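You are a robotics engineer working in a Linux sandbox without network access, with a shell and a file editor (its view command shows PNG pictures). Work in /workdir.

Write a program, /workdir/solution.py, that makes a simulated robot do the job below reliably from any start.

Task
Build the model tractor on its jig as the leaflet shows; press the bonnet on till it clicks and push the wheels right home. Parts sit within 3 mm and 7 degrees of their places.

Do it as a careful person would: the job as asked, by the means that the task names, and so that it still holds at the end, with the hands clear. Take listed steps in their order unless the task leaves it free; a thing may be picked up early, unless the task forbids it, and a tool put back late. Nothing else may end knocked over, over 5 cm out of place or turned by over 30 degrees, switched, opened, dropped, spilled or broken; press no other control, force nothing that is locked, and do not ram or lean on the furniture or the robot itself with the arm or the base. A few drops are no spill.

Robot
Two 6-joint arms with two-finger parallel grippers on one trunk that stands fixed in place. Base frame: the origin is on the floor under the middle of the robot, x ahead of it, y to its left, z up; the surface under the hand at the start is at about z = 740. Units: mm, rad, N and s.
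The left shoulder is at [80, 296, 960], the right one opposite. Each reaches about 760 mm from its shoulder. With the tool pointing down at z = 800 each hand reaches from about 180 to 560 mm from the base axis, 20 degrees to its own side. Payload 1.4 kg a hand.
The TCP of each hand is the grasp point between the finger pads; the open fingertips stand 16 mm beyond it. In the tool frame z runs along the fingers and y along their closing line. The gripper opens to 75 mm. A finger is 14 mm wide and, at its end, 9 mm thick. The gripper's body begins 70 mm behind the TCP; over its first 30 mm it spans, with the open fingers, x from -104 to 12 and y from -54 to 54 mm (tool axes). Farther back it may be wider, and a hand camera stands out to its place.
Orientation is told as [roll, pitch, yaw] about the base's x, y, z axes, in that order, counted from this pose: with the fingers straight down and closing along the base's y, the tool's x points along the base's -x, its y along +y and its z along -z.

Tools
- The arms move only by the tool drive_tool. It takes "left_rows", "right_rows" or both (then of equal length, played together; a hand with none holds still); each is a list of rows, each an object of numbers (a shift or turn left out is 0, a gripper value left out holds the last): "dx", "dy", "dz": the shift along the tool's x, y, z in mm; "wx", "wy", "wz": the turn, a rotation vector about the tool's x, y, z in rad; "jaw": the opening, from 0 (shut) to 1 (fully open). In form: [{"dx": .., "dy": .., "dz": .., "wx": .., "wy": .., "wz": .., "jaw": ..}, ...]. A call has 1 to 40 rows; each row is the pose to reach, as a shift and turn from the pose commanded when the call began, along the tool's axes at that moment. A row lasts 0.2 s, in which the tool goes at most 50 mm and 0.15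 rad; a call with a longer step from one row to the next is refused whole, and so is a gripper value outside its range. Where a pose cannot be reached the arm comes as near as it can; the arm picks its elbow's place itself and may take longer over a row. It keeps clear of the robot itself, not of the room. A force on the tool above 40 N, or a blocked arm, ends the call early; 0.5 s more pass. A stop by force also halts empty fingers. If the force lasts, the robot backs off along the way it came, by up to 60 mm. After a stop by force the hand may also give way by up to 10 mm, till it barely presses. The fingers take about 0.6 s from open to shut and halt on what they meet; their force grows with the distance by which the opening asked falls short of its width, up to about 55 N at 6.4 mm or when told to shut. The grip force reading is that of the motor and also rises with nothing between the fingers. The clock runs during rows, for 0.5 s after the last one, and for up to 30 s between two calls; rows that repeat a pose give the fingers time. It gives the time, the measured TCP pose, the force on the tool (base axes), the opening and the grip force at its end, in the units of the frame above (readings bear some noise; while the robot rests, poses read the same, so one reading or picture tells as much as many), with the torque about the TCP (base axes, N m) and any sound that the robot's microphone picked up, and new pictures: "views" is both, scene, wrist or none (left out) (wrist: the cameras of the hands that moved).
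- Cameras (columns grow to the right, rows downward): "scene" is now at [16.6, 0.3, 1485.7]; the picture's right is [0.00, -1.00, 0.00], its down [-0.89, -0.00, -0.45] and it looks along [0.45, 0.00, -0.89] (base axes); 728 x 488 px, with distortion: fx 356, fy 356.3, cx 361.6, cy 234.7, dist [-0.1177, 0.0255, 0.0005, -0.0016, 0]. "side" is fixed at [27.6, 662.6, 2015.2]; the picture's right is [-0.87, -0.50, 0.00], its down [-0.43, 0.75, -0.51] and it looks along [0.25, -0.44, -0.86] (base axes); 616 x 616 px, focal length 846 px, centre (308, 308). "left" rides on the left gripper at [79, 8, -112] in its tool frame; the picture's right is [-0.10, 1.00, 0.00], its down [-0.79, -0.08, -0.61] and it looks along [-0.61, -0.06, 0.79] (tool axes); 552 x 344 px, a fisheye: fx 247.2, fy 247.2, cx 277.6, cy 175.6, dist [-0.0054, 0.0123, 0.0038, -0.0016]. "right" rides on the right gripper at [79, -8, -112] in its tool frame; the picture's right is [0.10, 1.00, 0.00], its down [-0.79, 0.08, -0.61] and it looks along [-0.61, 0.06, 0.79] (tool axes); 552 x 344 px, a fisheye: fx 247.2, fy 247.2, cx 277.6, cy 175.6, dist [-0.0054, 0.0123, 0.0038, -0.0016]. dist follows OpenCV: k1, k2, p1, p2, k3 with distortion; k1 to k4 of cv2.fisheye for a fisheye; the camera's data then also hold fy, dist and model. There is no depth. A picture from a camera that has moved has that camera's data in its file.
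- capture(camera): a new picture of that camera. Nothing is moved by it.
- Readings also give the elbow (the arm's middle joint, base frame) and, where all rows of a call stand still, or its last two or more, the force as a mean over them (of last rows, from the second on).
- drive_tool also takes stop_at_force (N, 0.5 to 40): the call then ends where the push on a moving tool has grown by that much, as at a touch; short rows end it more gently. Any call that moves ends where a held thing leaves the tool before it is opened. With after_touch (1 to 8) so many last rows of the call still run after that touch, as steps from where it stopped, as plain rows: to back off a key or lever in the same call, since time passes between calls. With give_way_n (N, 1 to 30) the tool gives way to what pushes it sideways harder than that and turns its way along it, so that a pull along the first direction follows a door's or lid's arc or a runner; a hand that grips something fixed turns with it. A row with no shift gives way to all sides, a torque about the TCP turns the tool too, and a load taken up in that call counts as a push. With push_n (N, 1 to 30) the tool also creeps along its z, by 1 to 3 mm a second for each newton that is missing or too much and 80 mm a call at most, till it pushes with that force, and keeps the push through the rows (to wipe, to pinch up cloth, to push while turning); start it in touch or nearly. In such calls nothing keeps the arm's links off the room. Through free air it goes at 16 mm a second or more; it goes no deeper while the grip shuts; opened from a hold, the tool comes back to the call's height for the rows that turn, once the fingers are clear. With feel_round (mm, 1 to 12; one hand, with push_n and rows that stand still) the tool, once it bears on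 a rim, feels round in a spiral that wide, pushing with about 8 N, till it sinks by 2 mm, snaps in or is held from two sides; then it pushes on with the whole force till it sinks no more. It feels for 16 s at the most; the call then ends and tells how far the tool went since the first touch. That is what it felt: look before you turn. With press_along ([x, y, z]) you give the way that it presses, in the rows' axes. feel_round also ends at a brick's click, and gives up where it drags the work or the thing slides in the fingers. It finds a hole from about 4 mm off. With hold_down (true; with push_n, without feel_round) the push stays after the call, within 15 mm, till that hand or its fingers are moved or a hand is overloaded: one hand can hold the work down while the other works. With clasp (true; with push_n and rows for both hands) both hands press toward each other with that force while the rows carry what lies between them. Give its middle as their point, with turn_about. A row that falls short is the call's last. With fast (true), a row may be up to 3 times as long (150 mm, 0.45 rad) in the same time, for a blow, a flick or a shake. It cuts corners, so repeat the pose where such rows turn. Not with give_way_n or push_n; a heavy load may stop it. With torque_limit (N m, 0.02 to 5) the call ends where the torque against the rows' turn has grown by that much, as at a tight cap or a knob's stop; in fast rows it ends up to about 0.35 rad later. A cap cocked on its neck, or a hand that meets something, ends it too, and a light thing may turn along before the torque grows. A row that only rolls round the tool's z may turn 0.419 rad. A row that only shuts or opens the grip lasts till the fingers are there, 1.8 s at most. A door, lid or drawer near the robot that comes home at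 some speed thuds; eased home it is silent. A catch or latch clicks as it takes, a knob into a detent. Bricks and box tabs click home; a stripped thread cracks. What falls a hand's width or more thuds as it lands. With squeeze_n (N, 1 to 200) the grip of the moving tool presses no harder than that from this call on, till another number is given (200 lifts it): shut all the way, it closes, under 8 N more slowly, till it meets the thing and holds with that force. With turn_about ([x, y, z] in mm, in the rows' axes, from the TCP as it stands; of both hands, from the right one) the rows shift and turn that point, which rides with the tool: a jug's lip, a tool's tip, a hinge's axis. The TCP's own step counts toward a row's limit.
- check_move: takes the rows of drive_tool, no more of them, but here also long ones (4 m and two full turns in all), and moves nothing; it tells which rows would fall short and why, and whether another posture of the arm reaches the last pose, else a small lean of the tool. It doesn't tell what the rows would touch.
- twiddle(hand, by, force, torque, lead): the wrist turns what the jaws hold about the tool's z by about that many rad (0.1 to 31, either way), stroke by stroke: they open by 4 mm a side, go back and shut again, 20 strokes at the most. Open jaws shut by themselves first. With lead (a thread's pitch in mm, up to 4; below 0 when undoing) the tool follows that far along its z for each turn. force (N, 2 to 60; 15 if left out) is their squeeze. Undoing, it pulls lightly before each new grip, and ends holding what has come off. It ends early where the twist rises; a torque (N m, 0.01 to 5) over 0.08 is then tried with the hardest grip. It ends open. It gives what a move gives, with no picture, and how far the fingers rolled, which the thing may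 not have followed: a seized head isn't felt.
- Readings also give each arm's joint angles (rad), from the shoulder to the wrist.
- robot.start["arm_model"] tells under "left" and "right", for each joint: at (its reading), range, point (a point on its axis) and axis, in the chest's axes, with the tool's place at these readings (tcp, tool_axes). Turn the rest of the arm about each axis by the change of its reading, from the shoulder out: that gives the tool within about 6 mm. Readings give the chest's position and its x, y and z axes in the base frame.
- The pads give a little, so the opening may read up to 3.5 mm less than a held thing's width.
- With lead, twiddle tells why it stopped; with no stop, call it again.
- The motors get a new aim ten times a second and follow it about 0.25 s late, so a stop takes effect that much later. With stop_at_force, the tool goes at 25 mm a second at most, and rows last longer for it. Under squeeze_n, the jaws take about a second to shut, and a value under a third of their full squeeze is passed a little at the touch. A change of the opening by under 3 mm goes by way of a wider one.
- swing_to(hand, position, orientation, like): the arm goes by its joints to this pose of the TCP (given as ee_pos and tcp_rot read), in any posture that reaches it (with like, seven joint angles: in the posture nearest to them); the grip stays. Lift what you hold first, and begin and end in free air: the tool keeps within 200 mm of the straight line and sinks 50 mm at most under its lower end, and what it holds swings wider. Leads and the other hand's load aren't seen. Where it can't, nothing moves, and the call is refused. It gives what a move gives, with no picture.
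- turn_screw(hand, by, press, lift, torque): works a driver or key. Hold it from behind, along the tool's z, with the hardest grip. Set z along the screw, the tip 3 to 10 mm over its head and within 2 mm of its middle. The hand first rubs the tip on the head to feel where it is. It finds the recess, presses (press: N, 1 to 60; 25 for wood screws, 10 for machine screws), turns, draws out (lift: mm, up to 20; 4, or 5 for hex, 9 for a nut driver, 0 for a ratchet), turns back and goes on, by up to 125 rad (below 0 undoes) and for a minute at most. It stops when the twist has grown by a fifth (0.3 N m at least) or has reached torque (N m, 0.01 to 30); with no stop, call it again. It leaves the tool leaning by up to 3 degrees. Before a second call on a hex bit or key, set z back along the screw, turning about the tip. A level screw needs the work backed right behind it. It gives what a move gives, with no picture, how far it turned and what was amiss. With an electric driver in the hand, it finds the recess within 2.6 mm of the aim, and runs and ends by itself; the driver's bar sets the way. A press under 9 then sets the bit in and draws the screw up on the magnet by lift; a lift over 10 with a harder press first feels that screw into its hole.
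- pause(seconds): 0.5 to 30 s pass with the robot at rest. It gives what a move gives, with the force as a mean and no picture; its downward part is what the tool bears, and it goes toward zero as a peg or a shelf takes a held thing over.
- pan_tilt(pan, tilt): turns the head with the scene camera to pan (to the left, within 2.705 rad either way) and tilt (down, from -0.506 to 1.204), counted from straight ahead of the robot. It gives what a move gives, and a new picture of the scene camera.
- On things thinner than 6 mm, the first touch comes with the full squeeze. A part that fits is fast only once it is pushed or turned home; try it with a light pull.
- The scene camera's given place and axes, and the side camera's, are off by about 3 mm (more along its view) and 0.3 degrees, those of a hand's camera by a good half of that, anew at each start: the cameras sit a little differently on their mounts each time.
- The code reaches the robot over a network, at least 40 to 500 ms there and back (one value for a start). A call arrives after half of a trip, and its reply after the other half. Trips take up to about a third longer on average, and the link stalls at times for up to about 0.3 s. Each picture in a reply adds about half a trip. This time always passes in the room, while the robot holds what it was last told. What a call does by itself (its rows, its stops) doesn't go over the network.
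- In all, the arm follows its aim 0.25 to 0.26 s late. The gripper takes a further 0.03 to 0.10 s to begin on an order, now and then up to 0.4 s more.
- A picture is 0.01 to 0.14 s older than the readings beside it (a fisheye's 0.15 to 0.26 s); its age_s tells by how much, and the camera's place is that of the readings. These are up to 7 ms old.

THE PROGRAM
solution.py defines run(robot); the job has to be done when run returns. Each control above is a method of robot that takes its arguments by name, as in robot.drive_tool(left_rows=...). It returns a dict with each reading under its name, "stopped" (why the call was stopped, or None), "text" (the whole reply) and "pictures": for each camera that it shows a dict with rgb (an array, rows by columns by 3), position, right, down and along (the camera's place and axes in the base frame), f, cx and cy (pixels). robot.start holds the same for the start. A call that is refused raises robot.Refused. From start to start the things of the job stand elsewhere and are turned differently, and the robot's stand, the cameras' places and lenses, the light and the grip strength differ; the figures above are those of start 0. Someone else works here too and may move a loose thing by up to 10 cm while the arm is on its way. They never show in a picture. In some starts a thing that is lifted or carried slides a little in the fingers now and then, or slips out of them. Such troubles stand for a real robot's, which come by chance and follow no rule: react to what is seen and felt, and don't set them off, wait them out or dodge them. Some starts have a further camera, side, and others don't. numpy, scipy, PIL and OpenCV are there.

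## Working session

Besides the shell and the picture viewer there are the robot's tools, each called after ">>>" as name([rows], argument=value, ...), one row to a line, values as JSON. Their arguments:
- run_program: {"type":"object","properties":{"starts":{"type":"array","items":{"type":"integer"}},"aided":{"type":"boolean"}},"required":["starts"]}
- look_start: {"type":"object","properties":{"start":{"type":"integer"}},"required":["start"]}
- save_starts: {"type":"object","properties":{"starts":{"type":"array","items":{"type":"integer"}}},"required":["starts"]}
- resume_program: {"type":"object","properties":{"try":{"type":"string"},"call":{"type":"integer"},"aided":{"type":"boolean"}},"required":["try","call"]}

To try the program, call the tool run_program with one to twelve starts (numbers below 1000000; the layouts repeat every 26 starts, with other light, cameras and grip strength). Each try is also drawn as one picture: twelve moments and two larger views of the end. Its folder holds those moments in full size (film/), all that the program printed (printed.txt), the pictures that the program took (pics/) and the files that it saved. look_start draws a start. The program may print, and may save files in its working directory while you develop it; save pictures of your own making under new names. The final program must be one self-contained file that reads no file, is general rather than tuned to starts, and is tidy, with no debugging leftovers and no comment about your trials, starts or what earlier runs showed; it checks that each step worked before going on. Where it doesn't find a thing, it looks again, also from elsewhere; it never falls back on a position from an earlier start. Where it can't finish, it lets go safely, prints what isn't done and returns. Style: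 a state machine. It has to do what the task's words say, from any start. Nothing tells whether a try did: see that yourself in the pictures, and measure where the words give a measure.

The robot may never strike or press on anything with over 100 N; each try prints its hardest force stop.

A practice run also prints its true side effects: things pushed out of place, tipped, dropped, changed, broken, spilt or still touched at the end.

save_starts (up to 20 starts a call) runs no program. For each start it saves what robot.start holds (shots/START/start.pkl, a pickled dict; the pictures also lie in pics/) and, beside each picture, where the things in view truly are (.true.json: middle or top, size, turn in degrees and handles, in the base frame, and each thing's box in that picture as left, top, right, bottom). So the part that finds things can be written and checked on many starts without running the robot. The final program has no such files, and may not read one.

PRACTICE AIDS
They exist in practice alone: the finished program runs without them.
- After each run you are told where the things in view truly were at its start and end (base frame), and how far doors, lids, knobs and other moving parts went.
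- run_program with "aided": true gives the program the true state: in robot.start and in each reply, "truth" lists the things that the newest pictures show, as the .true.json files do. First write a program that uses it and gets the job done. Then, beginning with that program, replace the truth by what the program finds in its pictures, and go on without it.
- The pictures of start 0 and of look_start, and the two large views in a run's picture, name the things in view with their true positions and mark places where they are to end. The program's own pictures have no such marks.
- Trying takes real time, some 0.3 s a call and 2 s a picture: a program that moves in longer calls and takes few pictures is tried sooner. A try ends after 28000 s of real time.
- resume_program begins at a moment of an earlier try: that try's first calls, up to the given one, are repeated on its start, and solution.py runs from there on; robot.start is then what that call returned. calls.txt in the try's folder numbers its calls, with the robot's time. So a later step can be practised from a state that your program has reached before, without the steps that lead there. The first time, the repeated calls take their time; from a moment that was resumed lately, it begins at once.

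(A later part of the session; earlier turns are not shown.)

```bash
cd /workdir; cat src/40_shape.py src/45_models.py src/50_sight.py
```

```text
# ----------------------------------------------------------------------------------------------
# Shapes: unions of painted convex solids, with their edges, surfaces and distance fields
# ----------------------------------------------------------------------------------------------
def box(xs, ys, zs, paint):
    return [(np.array([(x, y, z) for x in xs for y in ys for z in zs], float), paint)]


def pm(half, middle=0.0):
    return middle - half, middle + half


def rod(axis, middle, radius, ends, paint, sides=20):
    """A cylinder (or cone, with two radii) along axis 0, 1 or 2; middle gives the two other coordinates."""
    a = (np.arange(sides) + 0.5) * 2 * np.pi / sides
    radii = np.broadcast_to(radius, 2) * (1 + 3.3 / sides ** 2)
    rings = [np.insert(middle + r * np.stack([np.cos(a), np.sin(a)], 1), axis, end, 1) for r, end in zip(radii, ends)]
    return [(np.vstack(rings), paint)]


def prism(axis, outline, ends, paint):
    return [(np.vstack([np.insert(np.array(outline, float), axis, end, 1) for end in ends]), paint)]


def loft(sections, paint):
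    """Solids between neighbouring sections, each a list of points."""
    return [(np.array([*a, *b], float), paint) for a, b in zip(sections, sections[1:])]


def pocket(x, y, half_x, half_y, wall, zs, paint):
    """Four walls round an opening."""
    walls = []
    for s in (-1, 1):
        walls += box((x + s * half_x, x + s * (half_x + wall)), pm(half_y + wall, y), zs, paint)
        walls += box(pm(half_x, x), (y + s * half_y, y + s * (half_y + wall)), zs, paint)
    return walls


def moved(solids, T):
    return [(apply(T, v), paint) for v, paint in solids]


def both_sides(solids, axis=0):
    return solids + [(v * (1 - 2 * np.eye(3)[axis]), paint) for v, paint in solids]


class Shape:
    def __init__(self, solids, spacing=1.6):
        self.solids, self.spacing = solids, spacing
        self.paints = [paint for _, paint in solids]
        self.verts = np.vstack([v for v, _ in solids])
        self.lo, self.hi = self.verts.min(0), self.verts.max(0)
        self.middle = (self.lo + self.hi) / 2
        self.radius = np.linalg.norm(self.verts - self.middle, axis=1).max()
        planes, self.creases, self.faces, first = [], [], [], 0
        for i, (v, _) in enumerate(solids):
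            hull = ConvexHull(v)
            same = np.abs(hull.equations[:, None] - hull.equations).max(-1) < 1e-4
            face = same.argmax(1)
            planes.append(hull.equations[np.unique(face)])
            for t, others in enumerate(hull.neighbors):
                for o in others[(others > t) & (face[others] != face[t])]:
                    a, b = np.intersect1d(hull.simplices[t], hull.simplices[o]) + first
                    self.creases.append((a, b, hull.equations[t, :3], hull.equations[o, :3], i))
            for f in np.unique(face):
                n, ring = hull.equations[f, :3], np.unique(hull.simplices[face == f])
                d = v[ring] - v[ring].mean(0)
                self.faces.append((ring[np.argsort(angle_about(n, d[0], d))] + first, n, i))
            first += len(v)
        self.starts = np.cumsum([0] + [len(p) for p in planes[:-1]])
        self.planes = np.vstack(planes).astype(np.float32)

    def depths(self, pts):
        """How far each point lies outside each solid."""
        return np.maximum.reduceat(self.planes[:, :3] @ pts.T.astype(np.float32) + self.planes[:, 3:], self.starts).T

    def hits(self, eye, dirs):
        """For rays from one point: the multiple of each direction at which it enters the shape, and the solid."""
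        reach, solid = np.full(len(dirs), np.inf), np.zeros(len(dirs), int)
        u = unit(dirs)
        off = self.middle - eye
        close = np.nonzero(off @ off - (u @ off) ** 2 < self.radius ** 2)[0]
        out = (self.planes[:, :3] @ eye + self.planes[:, 3]).astype(np.float32)[:, None]
        for i in range(0, len(close), 1500):
            some = close[i:i + 1500]
            rate = self.planes[:, :3] @ dirs[some].T.astype(np.float32)
            rate[np.abs(rate) < 1e-9] = 1e-9
            t = -out / rate
            enter = np.maximum.reduceat(np.where(rate < 0, t, -np.inf), self.starts)
            leave = np.minimum.reduceat(np.where(rate > 0, t, np.inf), self.starts)
            enter[(enter > leave) | (enter < 0)] = np.inf
            reach[some], solid[some] = enter.min(0), enter.argmin(0)
        return reach, solid

    @cached_property
    def edges(self):
        """Points on the edges that can show: place, direction, the two faces' normals, sharpness and solid."""
        rows = []
        for a, b, n1, n2, i in self.creases:
            count = max(1, round(size(self.verts[a] - self.verts[b]) / self.spacing))
            rows += [(a, b, i, (k + 0.5) / count, *n1, *n2) for k in range(count)]
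        rows = np.array(rows)
        (a, b, solid), share, n1, n2 = rows[:, :3].T.astype(int), rows[:, 3:4], rows[:, 4:7], rows[:, 7:]
        p = self.verts[a] * (1 - share) + self.verts[b] * share
        kind = np.unique(self.paints, return_inverse=True)[1]
        cosine = (n1 * n2).sum(1, keepdims=True)
        over1, over2 = unit(n1 - cosine * n2), unit(n2 - cosine * n1)
        beside = [self.depths(p + 0.3 * d - 0.15 * n) for d, n in ((over1, n2), (over2, n1))]
        alike = (kind[solid][:, None] == kind) & (solid[:, None] != np.arange(len(kind)))
        seam = (beside[0] < 0) & alike, (beside[1] < 0) & alike
        covered = (self.depths(p + 0.25 * unit(n1 + n2)) < 0).any(1)
        buried = (self.depths(p + 0.1 * (n1 - over1)) < 0).any(1) & (self.depths(p + 0.1 * (n2 - over2)) < 0).any(1)
        keep = ~buried & (covered | ~(seam[0].any(1) | seam[1].any(1)))
        return SimpleNamespace(p=p[keep], t=unit(self.verts[b] - self.verts[a])[keep], n1=n1[keep], n2=n2[keep],
                               sharp=cosine[keep, 0] < 0.75, solid=solid[keep], ends=(a[keep], b[keep], share[keep]))

    @cached_property
    def corners(self):
        return self.verts[ConvexHull(self.verts).vertices]

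    @cached_property
    def skin(self):
        """Points spread over the outer surface."""
        pts = [self.verts]
        step = max(3.0, self.radius / 12)
        for a, b, *_ in self.creases:
            pts.append(np.linspace(self.verts[a], self.verts[b], 2 + int(size(self.verts[a] - self.verts[b]) / step)))
        for ring, _, _ in self.faces:
            rim, middle = self.verts[ring], self.verts[ring].mean(0)
            rim = np.vstack([np.linspace(a, b, 2 + int(size(a - b) / step)) for a, b in zip(rim, np.roll(rim, 1, 0))])
            pts += [middle + k * (rim - middle) for k in np.arange(0, 1, step / np.abs(rim - middle).max())]
        pts = np.vstack(pts)
        pts = pts[np.unique(np.round(pts / step), axis=0, return_index=True)[1]]
        return pts[self.depths(pts).min(1) > -0.5]

    @cached_property
    def field(self):
        step = max(1.0, self.radius / 60)
        origin = self.lo - FIELD_RANGE
        count = np.ceil((self.hi - self.lo + 2 * FIELD_RANGE) / step).astype(int) + 1
        depth = np.full(count, 9.0, np.float32)
        for (v, _), planes in zip(self.solids, np.split(self.planes, self.starts[1:])):
            lo, hi = (np.round((c - origin) / step).astype(int) for c in (v.min(0) - 3 * step, v.max(0) + 4 * step))
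            x, y, z = np.ix_(*[(origin[i] + step * np.arange(lo[i], hi[i])).astype(np.float32) for i in range(3)])
            d = reduce(np.maximum, (a * x + b * y + c * z + e for a, b, c, e in planes))
            part = depth[lo[0]:hi[0], lo[1]:hi[1], lo[2]:hi[2]]
            np.minimum(part, d, out=part)
        outer = ndimage.distance_transform_edt(depth > 0.6 * step) * step
        return origin, step, np.where(depth < 2 * step, depth, outer).astype(np.float32)

    def outside(self, pts):
        """Distance of points (in the shape's frame) from the box round it."""
        return size(np.maximum(np.maximum(self.lo - pts, pts - self.hi), 0))

    def nearness(self, poses, pts, limit):
        """For each pose of a set of points, its least distance from the shape, up to a limit."""
        origin, step, values = self.field
        M = (np.dstack([poses[:, :3, :3], poses[:, :3, 3] - self.middle]) / step).astype(np.float32)
        at = M @ np.vstack([pts.T, np.ones(len(pts))]).astype(np.float32)
        half = ((self.hi - self.middle + limit) / step).astype(np.float32)
        i, j = np.nonzero((np.abs(at[:, 0]) < half[0]) & (np.abs(at[:, 1]) < half[1]) & (np.abs(at[:, 2]) < half[2]))
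        least = np.full(len(poses), limit)
        if len(i):
            d = ndimage.map_coordinates(values, (at[i, :, j] + (self.middle - origin) / step).T, order=1, mode='nearest')
            first = np.nonzero(np.diff(i, prepend=-1))[0]
            least[i[first]] = np.minimum(np.minimum.reduceat(d, first), limit)
        return least
# ----------------------------------------------------------------------------------------------
# Models (mm). The chassis lies in the board frame; each part has its axes as on the tractor.
# ----------------------------------------------------------------------------------------------
TABLE_Z = -10.0
MIRROR_Y = np.diag([1.0, -1.0, 1.0, 1.0])

CHASSIS = Shape(
    box(pm(14.9), (10.2, 93.7), (38.4, 45.4), 'grey') + box(pm(14.8), (-75.6, 10.2), (38.4, 63.3), 'grey')
    + box(pm(14.85), (-0.6, 8.7), (63.3, 85.6), 'grey') + box(pm(33.7), pm(4.7, 70.05), (27.6, 37.4), 'grey')
    + pocket(0, 80.9, 12.9, 7.0, 1.5, (45.4, 51.5), 'grey') + pocket(0, 39.8, 12.1, 25.2, 1.5, (45.4, 50.6), 'grey')
    + pocket(0, -56, 7.8, 7.8, 1.6, (63.3, 72.6), 'grey') + box(pm(6.8), (-93.9, -75.6), (39.5, 42.7), 'black')
    + rod(2, (0, -16), 4.7, (63.3, 93.7), 'black', 12) + rod(2, (0, -16), 2.8, (93.7, 105.2), 'black', 12)
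    + both_sides(box((14.8, 35.7), pm(11.6, -55), (41.7, 58.4), 'grey')
                 + pocket(28, -55, 2.45, 9.5, 2.2, (58.4, 68.6), 'grey')
                 + box((14.8, 31.8), (-42.6, -4.1), (41.5, 43.5), 'black')
                 + rod(0, (-55, 49.7), 3.5, (35.7, 60), 'steel', 12)
                 + rod(0, (70, 31.7), 2.4, (33.7, 50.1), 'steel', 12)), 2.5)
JIG = Shape(box(pm(11.9), (94.7, 100.8), (0, 43.8), 'wood') + box(pm(14), (44.1, 58), (0, 38), 'wood')
            + box(pm(14), (-70, -50), (0, 38), 'wood')
            + both_sides(box((15.5, 20.9), (44.1, 58), (0, 43.7), 'wood')
                         + box((15.5, 20.9), (-1.8, 7.9), (0, 43.6), 'wood')
                         + box((8.1, 17.8), (-82.9, -76.6), (0, 47.8), 'wood')), 3)
HOLDERS = {'exhaust': [(55, 160, 0)], 'front wheel': [(135, -135, 24.2), (135, -230, 24.2)],
           'rear wheel': [(-80, -190, 41), (20, -250, 41)]}
FIXTURES = [(JIG, pose()), (Shape(rod(2, (0, 0), 7.7, (0, 7.6), 'wood', 12)), pose(HOLDERS['exhaust'][0]))]
FIXTURES += [(Shape(pocket(0, 0, *half, 4, (0, height), 'wood')), pose((x, y, 0)))
             for half, height, places in (((2.7, 9.8), 8, [(145, 110, 0), (145, 5, 0)]),
                                          ((7.5, 16), 5.5, HOLDERS['front wheel']),
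                                          ((12, 27.5), 6, HOLDERS['rear wheel'])) for x, y, _ in places]


def bonnet_solids():
    roof = [(s * x, z) for x, z in ((18.1, 15.7), (15.4, 19.3), (9, 21.6), (3, 22.3)) for s in (-1, 1)]
    top = [(x, y, z) for x, z in roof for y in (-45.9, 42.3)] + [(x, 46.1, 9.9 + 0.37 * z) for x, z in roof]
    top += [(x, y, 14.7) for x in pm(18.1) for y in (-45.9, 46.1)]
    return ([(np.array(top), 'red')] + both_sides(box((16.4, 18.1), (-45.9, 46.1), (0, 14.7), 'red'))
            + box(pm(16.4), (44.1, 46.1), (4.2, 14.7), 'red') + rod(2, (0, -28.8), 3.2, (21.5, 23.7), 'steel', 12)
            + rod(2, (0, 17.1), 6.4, (21.5, 31.6), 'black', 16) + rod(2, (0, 17.1), 3.3, (30, 31.62), 'hole', 12))


def steering_solids():
    a, b = np.arange(21) * np.pi / 10, (np.arange(6) + 0.5) * np.pi / 3
    r, z = 16.0 + 1.25 * np.cos(b), 9.7 + 1.25 * np.sin(b)
    return (rod(2, (0, 0), 6.3, (0, 11.75), 'black', 16) + rod(2, (0, 0), 3.3, (-0.02, 11.77), 'hole', 12)
            + loft([np.stack([r * np.cos(t), r * np.sin(t), z], 1) for t in a], 'black'))


def mudguard_solids():
    def arc(radius):
        a = np.linspace(-0.7, 0.7, 9)
        return np.stack([radius * np.sin(a), radius * np.cos(a) - 9], 1)

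    roof = [[(x, *p) for x in (-1.8, 16.6) for p in pair] for pair in zip(arc(47.3), arc(49.55))]
    return (box(pm(1.85), pm(8.85), (0, 10.4), 'red') + loft(roof, 'red')
            + prism(0, [(-11.9, 10.4), (11.9, 10.4), *arc(48.5)], pm(1.75), 'red'))


def wheel_solids(radius, half, rim, boss, boss_half, bore):
    return (rod(0, (0, 0), radius, pm(half), 'black', 28) + rod(0, (0, 0), rim, pm(half + 0.2), 'cream', 24)
            + rod(0, (0, 0), boss, pm(boss_half), 'cream', 12) + rod(0, (0, 0), bore, pm(boss_half + 0.02), 'hole', 12))


SHAPES = {
    'chassis': CHASSIS,
    'radiator': Shape(box(pm(11.9), pm(5.85), (0, 39.4), 'black') + box(pm(10), pm(5.87), (8, 37), 'grille')),
    'engine': Shape(box(pm(10.9), pm(23.8), (0, 21.2), 'green') + box(pm(6.7), pm(21), (21.2, 30.2), 'steel')),
    'bonnet': Shape(bonnet_solids(), 2),
    'exhaust': Shape(rod(2, (0, 0), 2.9, (0, 9.7), 'steel', 12) + rod(2, (0, 0), 5.8, (9.7, 33.4), 'steel', 16)
                     + rod(2, (0, 0), 2.35, (33.4, 51.7), 'black', 12), 1.2),
    'seat': Shape(box(pm(6.85), pm(6.85), (0, 15.3), 'black') + box(pm(13.55), (-12.3, 11.7), (15.3, 18.3), 'yellow')
                  + prism(0, [(-13.7, 18.3), (-9.4, 18.3), (-14.5, 36.5), (-9.4, 36.7)], pm(13.3), 'yellow')),
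    'steering wheel': Shape(steering_solids()),
    'mudguard': Shape(mudguard_solids()),
    'front wheel': Shape(wheel_solids(23.1, 5.75, 15.3, 7.3, 6.45, 3.1)),
    'rear wheel': Shape(wheel_solids(41.2, 10.05, 26.7, 7.5, 10.9, 4.1), 2.5),
}

FINGER_SOLIDS = loft([[(x, y, z) for x in (back, 5.9) for y in (inner, outer)] for z, back, inner, outer in (
    (14.5, -5.4, -0.1, 2.4), (2.4, -17, 0, 4.25), (-17.6, -34.2, 1.1, 8.9), (-34.6, -50, 2.2, 16.7),
    (-55.6, -76, 4.1, 24.5), (-64, -76, 4.1, 24.5))], 'robot')
PALM_SOLIDS = (box((-104, 8), pm(47), (-100, -63), 'robot') + rod(2, (-44, 0), 30, (-200, -100), 'robot', 8)
               + box((-102, -70), pm(30), (-114, -100), 'robot'))
FINGER = Shape(FINGER_SOLIDS + box((-102, -76), (4, 25), (-64, -54), 'robot'), 2.5)
PALM = Shape(PALM_SOLIDS)
FINGER_HULL = Shape(FINGER.solids + box(pm(7), (0, 9), (-20, 16), 'robot'))
PALM_HULL = Shape(PALM_SOLIDS + box((-10, 62), pm(14), (-122, -104), 'robot')
                  + box((62, 102), pm(24), (-136, -94), 'robot'))
LIMB = Shape([(46 * unit(box(pm(1), pm(1), pm(1), '')[0][0].tolist() + [*np.eye(3), *-np.eye(3)]), 'robot')])


def finger_poses(tool, opening):
    finger = pose(np.multiply.outer(opening, EY / 2))
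    return [tool @ finger, tool @ MIRROR_Y @ finger]
# ----------------------------------------------------------------------------------------------
# Fitting a shape's edges to pictures. A body is a pair of a shape and its pose.
# ----------------------------------------------------------------------------------------------
def reach_along(bodies, eye, dirs):
    """How far each ray from the eye gets before it meets one of the bodies."""
    reach = np.full(len(dirs), np.inf)
    for shape, T in bodies:
        reach = np.minimum(reach, shape.hits(apply(inv(T), eye), dirs @ T[:3, :3])[0])
    return reach


def in_frame(lens, pts, border):
    """Pixels of points given in camera axes, and whether the picture holds them."""
    uv = lens.project(pts)
    inside = (uv > border).all(-1) & (uv < (lens.width - border, lens.height - border)).all(-1) & (pts[..., 2] > 0)
    return uv, inside & (size(uv - lens.c) < (268 - border if lens.fisheye else 380))


class View:
    """A picture, the pose of its camera, and the bodies of the robot as they were then."""

    def __init__(self, picture, cam, robot, trust=1.0):
        self.rgb, self.lens, self.cam, self.robot, self.trust = picture['rgb'], Lens(picture), cam, robot, trust
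        self.eye = cam[:3, 3]

    def pixels(self, pts, border=4):
        return in_frame(self.lens, apply(inv(self.cam), pts), border)

    def sees(self, pts, others):
        d = pts - self.eye
        return self.pixels(pts)[1] & (reach_along([*self.robot, *others], self.eye, unit(d)) > size(d) - 1)

    def steps(self, uv, normals, span):
        """Places (px along each normal) and strengths of the steps in colour near some pixels."""
        ts = np.arange(-span - 1, span + 1.01, 0.5)
        at = uv[:, None] + normals[:, None] * ts[:, None]
        along = (normals[:, ::-1] * [0.8, -0.8])[:, None]
        lo = np.maximum(at.min((0, 1)).astype(int) - 4, 0)
        hi = at.max((0, 1)).astype(int) + 5
        patch = 14 * np.sqrt(self.rgb[lo[1]:hi[1], lo[0]:hi[0]].astype(np.float32) + 25)
        profile = sum(cv2.remap(patch, (at + k * along - lo).astype(np.float32), None, cv2.INTER_CUBIC,
                                borderMode=cv2.BORDER_REPLICATE) for k in (-1, 0, 1)) / 3
        slope = size(profile[:, 2:] - profile[:, :-2])
        before, here, after = slope[:, :-2], slope[:, 1:-1], slope[:, 2:]
        places = ts[2:-2] + 0.25 * (before - after) / np.minimum(before - 2 * here + after, -1e-6)
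        return places, np.where((here > before) & (here >= after), here, 0)

    def edge_terms(self, shape, T, others, width):
        """For the edges that show: misses (px), slopes for a nudge of the pose, support (0 to 1) and lengths."""
        edges, eye = shape.edges, apply(inv(T), self.eye)
        d = edges.p - eye
        a, b = (edges.n1 * unit(d)).sum(1), (edges.n2 * unit(d)).sum(1)
        some = np.nonzero((a * b < 0) | (edges.sharp & (np.maximum(a, b) < -0.12)))[0]
        some = some[self.sees(apply(T, edges.p[some]), others)]
        some = some[shape.hits(eye, unit(d[some]))[0] > size(d[some]) - 0.8]
        if len(some) < 4:
            return np.zeros(0), np.zeros((0, 6)), np.zeros(0), np.zeros(0)
        pts = apply(T, edges.p[some])
        uv = self.pixels(pts)[0]
        slopes = np.stack([self.pixels(pts + 0.01 * e)[0] - uv for e in np.eye(3)], -1) * 100
        along = np.einsum('nij,nj->ni', slopes, edges.t[some] @ T[:3, :3].T)
        normals = unit(along)[:, ::-1] * [1, -1]
        places, strengths = self.steps(uv, normals, int(np.ceil(2.5 * width)))
        odds = np.clip((strengths - 3.5) / 24, 0, 1) * np.exp(-0.5 * np.minimum((places / width) ** 2, 50))
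        total = odds.sum(1)
        J = np.einsum('ni,nij->nj', normals, slopes)
        return ((odds * places).sum(1) / (total + 1e-9), np.hstack([J, np.cross(pts - T[:3, 3], J)]),
                total / (total + 0.15), np.minimum(size(along) * shape.spacing / 2, 1))


def leeway(shift, degrees):
    """The information that stands for so much doubt about a pose."""
    return np.diag(np.r_[np.broadcast_to(shift, 3), deg(np.broadcast_to(degrees, 3))] ** -2.0)


def fit_edges(shape, guess, views, others, prior, widths=(2.5, 1.8, 1.3, 1.0, 0.8, 0.8), start=None):
    """The pose near a guess that suits the views, with its covariance and the share of its edges found."""
    T = guess if start is None else start
    for width in widths:
        H, pull, found, length = prior.copy(), prior @ gap(T, guess), 0.0, 1e-9
        for view in views:
            misses, J, support, lengths = view.edge_terms(shape, T, others, width)
            weighted = J.T * support * lengths * view.trust / (2 * width ** 2)
            H, pull = H + weighted @ J, pull + weighted @ misses
            found, length = found + support @ lengths, length + lengths.sum()
        T = nudged(T, 1.4 * np.linalg.solve(H, pull))
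    return SimpleNamespace(pose=T, doubt=np.linalg.inv(H), share=found / length, length=length)
```

```bash
cd /workdir; cat src/55_world.py src/60_arm.py src/65_cell.py
```

```text
# ----------------------------------------------------------------------------------------------
# The things of the job, and the room that they leave to the arms
# ----------------------------------------------------------------------------------------------
class Thing:
    """A part: at a place of its own, or held by a hand (then grip is its pose in the tool's frame)."""

    def __init__(self, kind, place=None):
        self.kind, self.shape, self.place = kind, SHAPES[kind], place
        self.hand = self.grip = self.slot = None

    @property
    def pose(self):
        return self.hand.tool @ self.grip if self.hand else self.place

    @property
    def body(self):
        return self.shape, self.pose


def ground_distance(pts):
    beyond = np.maximum(MAT_LO - 2 - pts[..., :2], pts[..., :2] - MAT_HI - 2).max(-1)
    return np.minimum(pts[..., 2] - TABLE_Z, np.maximum(beyond, pts[..., 2]))


def furniture_distance(pts, board):
    """From the leaflet, which stands behind the board, and from the robot's own deck."""
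    x, y, z = np.moveaxis(pts, -1, 0)
    leaflet = np.maximum(np.maximum(216 + 0.344 * z - 0.94 * x, np.abs(y) - 212), z - 255)
    x, y, z = np.moveaxis(pts @ board[:3, :3].T + board[:3, 3], -1, 0)
    return np.minimum(leaflet, np.maximum(np.maximum(x - 160, np.abs(y) - 420), z - 893))


class Obstacles:
    """Bodies at rest, to be kept clear of."""

    def __init__(self, bodies):
        self.shapes = [shape for shape, _ in bodies]
        self.inverses = inv(np.array([T for _, T in bodies]))
        self.middles = np.array([apply(T, shape.middle) for shape, T in bodies])
        self.lo, self.hi, self.radii = (np.array([getattr(shape, key) for shape in self.shapes])[:, None]
                                        for key in ('lo', 'hi', 'radius'))

    def distance(self, moving, limit=FIELD_RANGE, rough=False):
        """The least distance, up to a limit, for each pose of the moving bodies; rough: of corners only."""
        least = np.full(len(moving[0][1]), limit)
        for shape, poses in moving:
            middles = apply(self.inverses, apply(poses, shape.middle))
            near = size(np.maximum(np.maximum(self.lo - middles, middles - self.hi), 0)) < shape.radius + limit
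            if near.any():
                near &= shape.outside(apply(inv(poses), self.middles)).T < self.radii + limit
            for i in np.nonzero(near.any(1))[0]:
                other, close = self.shapes[i], np.nonzero(near[i] & (least > -2))[0]
                ours, theirs = (shape.corners, other.corners) if rough else (shape.skin, other.skin)
                for first in range(0, len(close), 200):
                    some = close[first:first + 200]
                    there = self.inverses[i] @ poses[some]
                    least[some] = np.minimum.reduce([least[some], other.nearness(there, ours, limit),
                                                     shape.nearness(inv(there), theirs, limit)])
        return least


def hand_bodies(tools, opening, finger=FINGER_HULL, palm=PALM_HULL):
    return [(finger, T) for T in finger_poses(tools, opening)] + [(palm, tools)]


def corners(bodies):
    return np.concatenate([apply(T, shape.corners) for shape, T in bodies], -2)
# ----------------------------------------------------------------------------------------------
# One arm. Its joints are soft and have friction and backlash, so a command has to lead the wanted
# angle by a lag that depends on the way that the joint goes. "Links" are angles past the backlash.
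# ----------------------------------------------------------------------------------------------
FULL_OPENING = 75.0


def effort(change):
    """About how far (mm) the hand sweeps in a change of the joint angles."""
    return size(change * (450, 450, 380, 230, 200, 110))


class Arm:
    FRICTION = np.array([7.0, 22.0, 16.0, 16.0, 15.0, 15.0]) * 1e-3
    SAG = np.array([0.0, -3.0, -5.0, 1.0, 0.0, 0.0]) * 1e-3

    def __init__(self, start, side):
        self.side, self.sign = side, 1 if side == 'left' else -1
        self.chain = Chain(start, side)
        self.command = read_pose(start, side)
        self.mount = self.read_mount = inv(self.command) @ camera_pose(start['pictures'][side])
        self.lens = Lens(start['pictures'][side])
        self.home = self.chain.ik(pose((230, 480 * self.sign, 1000), spin(EZ, 45 * self.sign)[:3, :3] @ TOOL_DOWN))[0]
        self.calibration = Calibration(self.chain, self.mount, pose())
        self.q = self.chain.ik(self.command)[0]
        self.slack, self.way = np.zeros(6), np.zeros(6)
        self.lags = {1: self.SAG + self.FRICTION, -1: self.SAG - self.FRICTION}
        self.opening = start[side + '_gripper_width']

    @property
    def links(self):
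        return self.q - self.calibration.backlash * self.slack

    @property
    def lag(self):
        return self.chain.ik(self.command)[0] - self.q

    @property
    def tool(self):
        return self.tool_at(self.links)

    def tool_at(self, links):
        return self.calibration.camera(links, 0)[0] @ inv(self.mount)

    def limbs(self, links=None):
        """Balls that stand for the forearm and the wrist."""
        points = self.chain.frames(self.links if links is None else links)[2]
        elbow, wrist, hand = (apply(self.calibration.from_base, points[..., i, :]) for i in (2, 3, 4))
        return [(LIMB, pose(p)) for p in [elbow + k * (wrist - elbow) for k in (0, 0.25, 0.5, 0.75, 1)] + [hand]]

    def links_for(self, tools, rounds=3):
        """Link angles for true tool poses in the board frame, and their margins (rad)."""
        links, margin = self.chain.ik(inv(self.calibration.from_base) @ tools)
        links, margin, tools = links.reshape(-1, 6), np.reshape(margin, -1), np.asarray(tools)
        near = np.nonzero(margin > -0.15)[0]
        for _ in range(rounds if len(near) else 0):
            error = self.chain.fk(links[near]) @ inv(self.tool_at(links[near]))
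            links[near], margin[near] = self.chain.ik(error @ tools.reshape(-1, 4, 4)[near])
        return links.reshape(tools.shape[:-2] + (6,)), margin.reshape(tools.shape[:-2])

    def read(self, reply, passed=()):
        """Takes in a reading; passed holds the angles that the motors went through on the way."""
        q = self.chain.ik(read_pose(reply, self.side))[0]
        self.opening = reply[self.side + '_gripper_width']
        if len(passed):
            for step in np.diff([self.q, *passed[:-1]], axis=0):
                self.slack = np.clip(self.slack + step / self.calibration.backlash, -1, 1)
            last = passed[-2] if len(passed) > 1 else self.q
            change = q - last
            surely = (self.way * (q - passed[-1]) > -0.006) & (self.way * (last - self.q) > 0.012)
            self.slack = np.where(surely, self.way, np.clip(self.slack + change / self.calibration.backlash, -1, 1))
        self.q = q

    def commands(self, path, care=1.0):
        """Commanded poses that lead the joints along a path of link angles, and the motor angles on it."""
        links, q, lag, way = self.links, self.q, self.lag, np.zeros(6)
        motors, commands = [], []
        for goal in path:
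            moves = np.abs(goal - links) > 3e-4
            way = np.where(moves, np.sign(goal - links), way)
            wanted = np.where(way > 0, self.lags[1], self.lags[-1])
            loaded = way * (wanted - lag) < 0.003
            lag = np.where(moves & ~loaded, lag + care * (wanted - lag), lag)
            q = np.where(moves, goal + self.calibration.backlash * way, q)
            links = np.where(moves, goal, links)
            motors.append(q)
            commands.append(q + lag)
        self.way = way
        return self.chain.fk(np.array(commands)), np.array(motors)

    def learn_lags(self, before):
        """After a free move: the lag of each joint that went on to its end."""
        for way in (1, -1):
            went = (self.way == way) & (way * (self.q - before) > 0.004)
            change = np.where(went, np.clip(self.lag - self.lags[way], -0.004, 0.004), 0)
            self.lags[way] = self.lags[way] + 0.6 * change

    def correction(self, goal, point):
        """Link angles that bring a point riding with the tool nearest its goal with few joints turning back."""
        tool = self.tool
        eye, J = self.calibration.camera(self.links, 0)
        at = apply(tool, point)
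        J = np.vstack([J[:3] + np.cross(J[3:].T, at - eye[:3, 3]).T, J[3:]])
        weight = np.array([1, 1, 1, 20, 20, 20])
        miss = weight * np.r_[apply(goal, point) - at, gap(tool, goal)[3:]]
        used = (np.arange(64)[:, None] >> np.arange(6)) & 1
        A = weight[:, None] * J * used[:, None]
        steps = np.linalg.solve(flip(A) @ A + 20 * np.eye(6), (miss @ A)[..., None])[..., 0]
        back = (steps * (self.lag - self.SAG) < 0.6 * np.abs(steps) * self.FRICTION) & (used > 0)
        risk = np.where(back, 0.002, 0.0003) * used * size((weight[:, None] * J).T)
        cost = size((A @ steps[..., None])[..., 0] - miss) ** 2 + (risk ** 2).sum(1)
        return self.links + steps[cost.argmin()]


def paced(arm, path, step):
    """Link angles for rows along a path, at most step mm (or a matching turn) each, slowing at the end."""
    path = np.array([arm.links, *path])
    path = np.vstack([np.linspace(a, b, 1 + int(np.abs(a - b).max() / 0.05), endpoint=False)
                      for a, b in zip(path, path[1:])] + [path[-1]])
    tools = arm.chain.fk(path)
    distance, angle = apart(tools[:-1], tools[1:])
    gone = np.r_[0, np.cumsum(np.maximum(distance, 6 * angle) / step + 1e-9)]
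    share = np.linspace(0, 1, int(1.3 * gone[-1]) + 3)[1:]
    share = 0.4 * share + 0.6 * share ** 2 * (3 - 2 * share)
    return np.stack([np.interp(share * gone[-1], gone, column) for column in path.T], 1)


def as_rows(start, poses):
    steps = inv(start) @ np.array(poses)
    return [dict(zip(('dx', 'dy', 'dz', 'wx', 'wy', 'wz'), map(float, row)))
            for row in np.hstack([steps[:, :3, 3], turn_of(steps)])]


def within_row_limits(start, poses):
    out = []
    for T in poses:
        d = gap(start, T)
        count = int(max(size(d[:3]) / 46, size(d[3:]) / 0.14)) + 1
        out += [nudged(start, d * (i + 1) / count) for i in range(count)]
        start = T
    return out
# ----------------------------------------------------------------------------------------------
# The robot among the things: moves that keep clear of them, and looks at them
# ----------------------------------------------------------------------------------------------
class Setback(Exception):
    """A step could not be done as planned."""


def between(A, B, step):
    """Poses on the straight way from A (left out) to B."""
    distance, angle = apart(A, B)
    count = int(max(distance, 3 * angle) / step) + 1
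    return nudged(A, np.outer(np.arange(1, count + 1) / count, gap(A, B)))


class Cell:
    def __init__(self, robot):
        self.robot, self.random = robot, np.random.default_rng(1)
        self.arms = [Arm(robot.start, side) for side in ('left', 'right')]
        self.head = list(robot.start['head pan, tilt'])
        self.chassis = Thing('chassis', pose())
        self.things, self.views = [self.chassis], []
        self.set_board(pose((420, 0, 750)))

    def set_board(self, board):
        self.board = board
        for arm in self.arms:
            arm.calibration.from_base = inv(board)

    def other(self, arm):
        return self.arms[arm is self.arms[0]]

    def held_by(self, arm):
        return next((thing for thing in self.things if thing.hand is arm), None)

    def bodies(self, *left_out):
        return FIXTURES + [thing.body for thing in self.things if thing not in left_out and thing.pose is not None]

    def robot_bodies(self, *arms):
        return [body for arm in arms for body in hand_bodies(arm.tool, arm.opening, FINGER, PALM) + arm.limbs()]

    # -- room to move ---------------------------------------------------------------------------
    def obstacles(self, arm):
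        other = self.other(arm)
        return Obstacles(self.bodies(self.held_by(arm)) + hand_bodies(other.tool, other.opening) + other.limbs())

    def clearance(self, arm, links, obstacles, rough=False):
        tools, held = arm.tool_at(links), self.held_by(arm)
        moving = hand_bodies(tools, arm.opening) + arm.limbs(links) + ([(held.shape, tools @ held.grip)] if held else [])
        pts = corners(moving)
        return np.minimum(np.minimum(ground_distance(pts), furniture_distance(pts, self.board)).min(-1),
                          obstacles.distance(moving, rough=rough))

    def vias(self, arm, ends):
        """Postures above and behind the ends of a move, toward home, and some at random."""
        tools = arm.tool_at(ends)
        near, margin = arm.links_for(np.concatenate([shifted(tools, EZ * d) for d in (25, 60, 110)]
                                                    + [backed(tools, d) for d in (30, 80, 150)]), 1)
        folded = [ends + share * (arm.home - ends) * (0, 1, 1, 1, 0, 0) for share in (0.15, 0.3, 0.6, 1.0)]
        drawn = ends[0] + self.random.random((30, 6)) * (ends[1] - ends[0])
        drawn += self.random.random((30, 1)) * (arm.home - drawn) + self.random.normal(0, 0.2, (30, 6))
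        return np.clip(np.vstack([near[margin > 0.04], *folded, arm.home, drawn]), arm.chain.lo + 0.04, arm.chain.hi - 0.04)

    def route(self, arm, goal):
        """Link angles to pass on a clear way to the goal, or None."""
        ends, obstacles = np.array([arm.links, goal]), self.obstacles(arm)
        room = self.clearance(arm, ends, obstacles) * 0.8 - 1.5

        def clear(links, rough):
            need = np.minimum((room + effort(links[:, None] - ends) / 6).min(1), FIELD_RANGE - 2)
            return self.clearance(arm, links, obstacles, rough) >= need

        @lru_cache(None)
        def passable(a, b):
            links = np.linspace(nodes[a], nodes[b], 2 + int(lengths[a, b] / 14))
            return clear(links[1::2], True).all() and clear(links, False).all()

        vias = self.vias(arm, ends)
        nodes = np.vstack([ends, vias[clear(vias, True)]])
        lengths = effort(nodes[:, None] - nodes) + 20
        for _ in range(70):
            onward, path = shortest_path(lengths, indices=1, return_predecessors=True)[1], [0]
            if onward[0] < 0:
                break
            while path[-1] != 1:
                path.append(onward[path[-1]])
            blocked = next((edge for edge in zip(path, path[1:]) if not passable(*sorted(edge))), None)
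            if blocked is None:
                return list(nodes[path[1:]])
            lengths[blocked] = lengths[blocked[::-1]] = np.inf
        return None

    # -- moves ----------------------------------------------------------------------------------
    def take_in(self, reply, arm=None, motors=()):
        for each in self.arms:
            each.read(reply, motors if each is arm and not reply['stopped'] else ())
        if arm and 'commanded pose is now the measured' in reply['text']:
            arm.command = read_pose(reply, arm.side)
        return reply

    def drive(self, arm, commands, motors=(), opening=None, **options):
        commands = within_row_limits(arm.command, commands)
        while commands:
            now, commands = commands[:40], commands[40:]
            rows = as_rows(arm.command, now)
            if opening is not None:
                rows[0]['jaw'] = float(np.clip(opening / FULL_OPENING, 0, 1))
            reply = self.robot.drive_tool(**{arm.side + '_rows': rows}, **options)
            arm.command = now[-1]
            if reply['stopped']:
                break
        return self.take_in(reply, arm, motors)

    def follow(self, arm, path, step, rest=3, **options):
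        before = arm.q
        commands, motors = arm.commands(paced(arm, path, step))
        reply = self.drive(arm, [*commands] + [commands[-1]] * rest, motors, **options)
        if not reply['stopped'] and step > 6:
            arm.learn_lags(before)
        return reply

    def travel(self, arm, goal, opening=None, way=None):
        way = way or self.route(arm, goal)
        if way is None:
            raise Setback(f'the {arm.side} hand has no clear way')
        reply = self.follow(arm, way, 32, opening=opening)
        if reply['stopped']:
            raise Setback(f"the {arm.side} hand was stopped: {reply['stopped']}")

    def slide(self, arm, tool, step=8, **options):
        """A straight move of the tool."""
        links, margin = arm.links_for(between(arm.tool, tool, 6))
        if margin.min() < 0.01:
            raise Setback(f'the {arm.side} hand is at the end of its reach')
        return self.follow(arm, links, step, **options)

    def set_jaws(self, arm, opening, **options):
        return self.drive(arm, [arm.command], opening=opening, **options)

    def park(self, arm):
        if effort(arm.links - arm.home) > 30:
            self.travel(arm, arm.home)

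    # -- looks ----------------------------------------------------------------------------------
    def look(self, arm):
        picture = self.robot.capture(camera=arm.side)['pictures'][arm.side]
        calibration = arm.calibration
        arm.q = arm.chain.ik(camera_pose(picture) @ inv(arm.read_mount))[0]
        guess, spread = calibration.camera(arm.q, arm.slack)[0], calibration.spread(arm.q, arm.slack)
        located = locate_camera(picture['rgb'], Lens(picture), guess, spread)
        if located:
            calibration.learn(arm.q, arm.slack, *located)
        view = View(picture, calibration.camera(arm.q, arm.slack)[0], self.robot_bodies(*self.arms),
                    1.0 if located else 0.05)
        view.arm = arm
        self.views = self.views[-59:] + [view]
        return view

    def viewpoints(self, arm, target, near, far, count=2500):
        """Link angles and camera poses, at random, that show a point above the fingers."""
        draw = self.random.uniform
        toward = apply(self.board, target) - arm.chain.points[0]
        R = (spin(EZ, np.degrees(np.arctan2(toward[1], toward[0])) + draw(-20, 20, count))
             @ spin(EY, draw(-65, 10, count)) @ spin(EX, draw(-50, 50, count)) @ spin(EZ, draw(-115, 115, count)))
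        cams = inv(self.board) @ R @ pose(R=TOOL_DOWN) @ arm.mount
        rays = arm.lens.rays(np.stack([draw(100, 455, count), draw(50, 120, count)], 1))
        cams[:, :3, 3] = target - (cams[:, :3, :3] @ rays[..., None])[..., 0] * draw(near, far, (count, 1))
        tools = cams @ inv(arm.mount)
        good = (arm.chain.ik(self.board @ tools)[1] > 0.15) & (tools[:, 2, 3] > 35) & (cams[:, 2, 3] > 70)
        if not good.any():
            return np.zeros((0, 6)), cams[good]
        links, margin = arm.links_for(tools[good], 1)
        return links[margin > 0.1], cams[good][margin > 0.1]

    def look_at(self, arms, pts, hidden_by, price, near=150, far=270):
        """Looks at some points from where they show best; price rates the directions of view."""
        target, choices = pts.mean(0), []
        for arm in arms:
            links, cams = self.viewpoints(arm, target, near, far)
            sight = target - cams[:, :3, 3]
            marks = in_frame(arm.lens, apply(inv(cams), MAT_MARKS), 10)
            mat = (marks[1] & (marks[0][..., 1] < 170) & (size(MAT_MARKS - cams[:, None, :3, 3]) < 380)).sum(1)
            costs = (price(unit(sight)) + size(sight) / 100 + effort(links - arm.links) / 1200
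                     + np.maximum(12 - mat, 0) / 4)
            best, obstacles = np.argsort(costs), self.obstacles(arm)
            for rough, kept in ((True, 40), (False, 25)):
                best = best[self.clearance(arm, links[best], obstacles, rough) > 18][:kept] if len(best) else best
            bodies = hidden_by + self.robot_bodies(self.other(arm))
            for i in best:
                d = pts - cams[i, :3, 3]
                own = hand_bodies(cams[i] @ inv(arm.mount), arm.opening, FINGER, PALM)
                shown = in_frame(arm.lens, apply(inv(cams[i]), pts), 12)[1]
                shown &= reach_along(bodies + own, cams[i, :3, 3], unit(d)) > size(d) - 1
                choices.append((costs[i] + 4 * (1 - shown.mean()), arm, links[i]))
        for _, arm, links in sorted(choices, key=lambda choice: choice[0])[:8]:
            way = self.route(arm, links)
            if way:
                self.travel(arm, links, way=way)
                return self.look(arm)
        raise Setback('no hand can look there')

    def look_from_head(self):
        """The head's picture, in the board frame."""
        picture = self.robot.capture(camera='scene')['pictures']['scene']
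        return View(picture, inv(self.board) @ camera_pose(picture), self.robot_bodies(*self.arms), 0.05)
```

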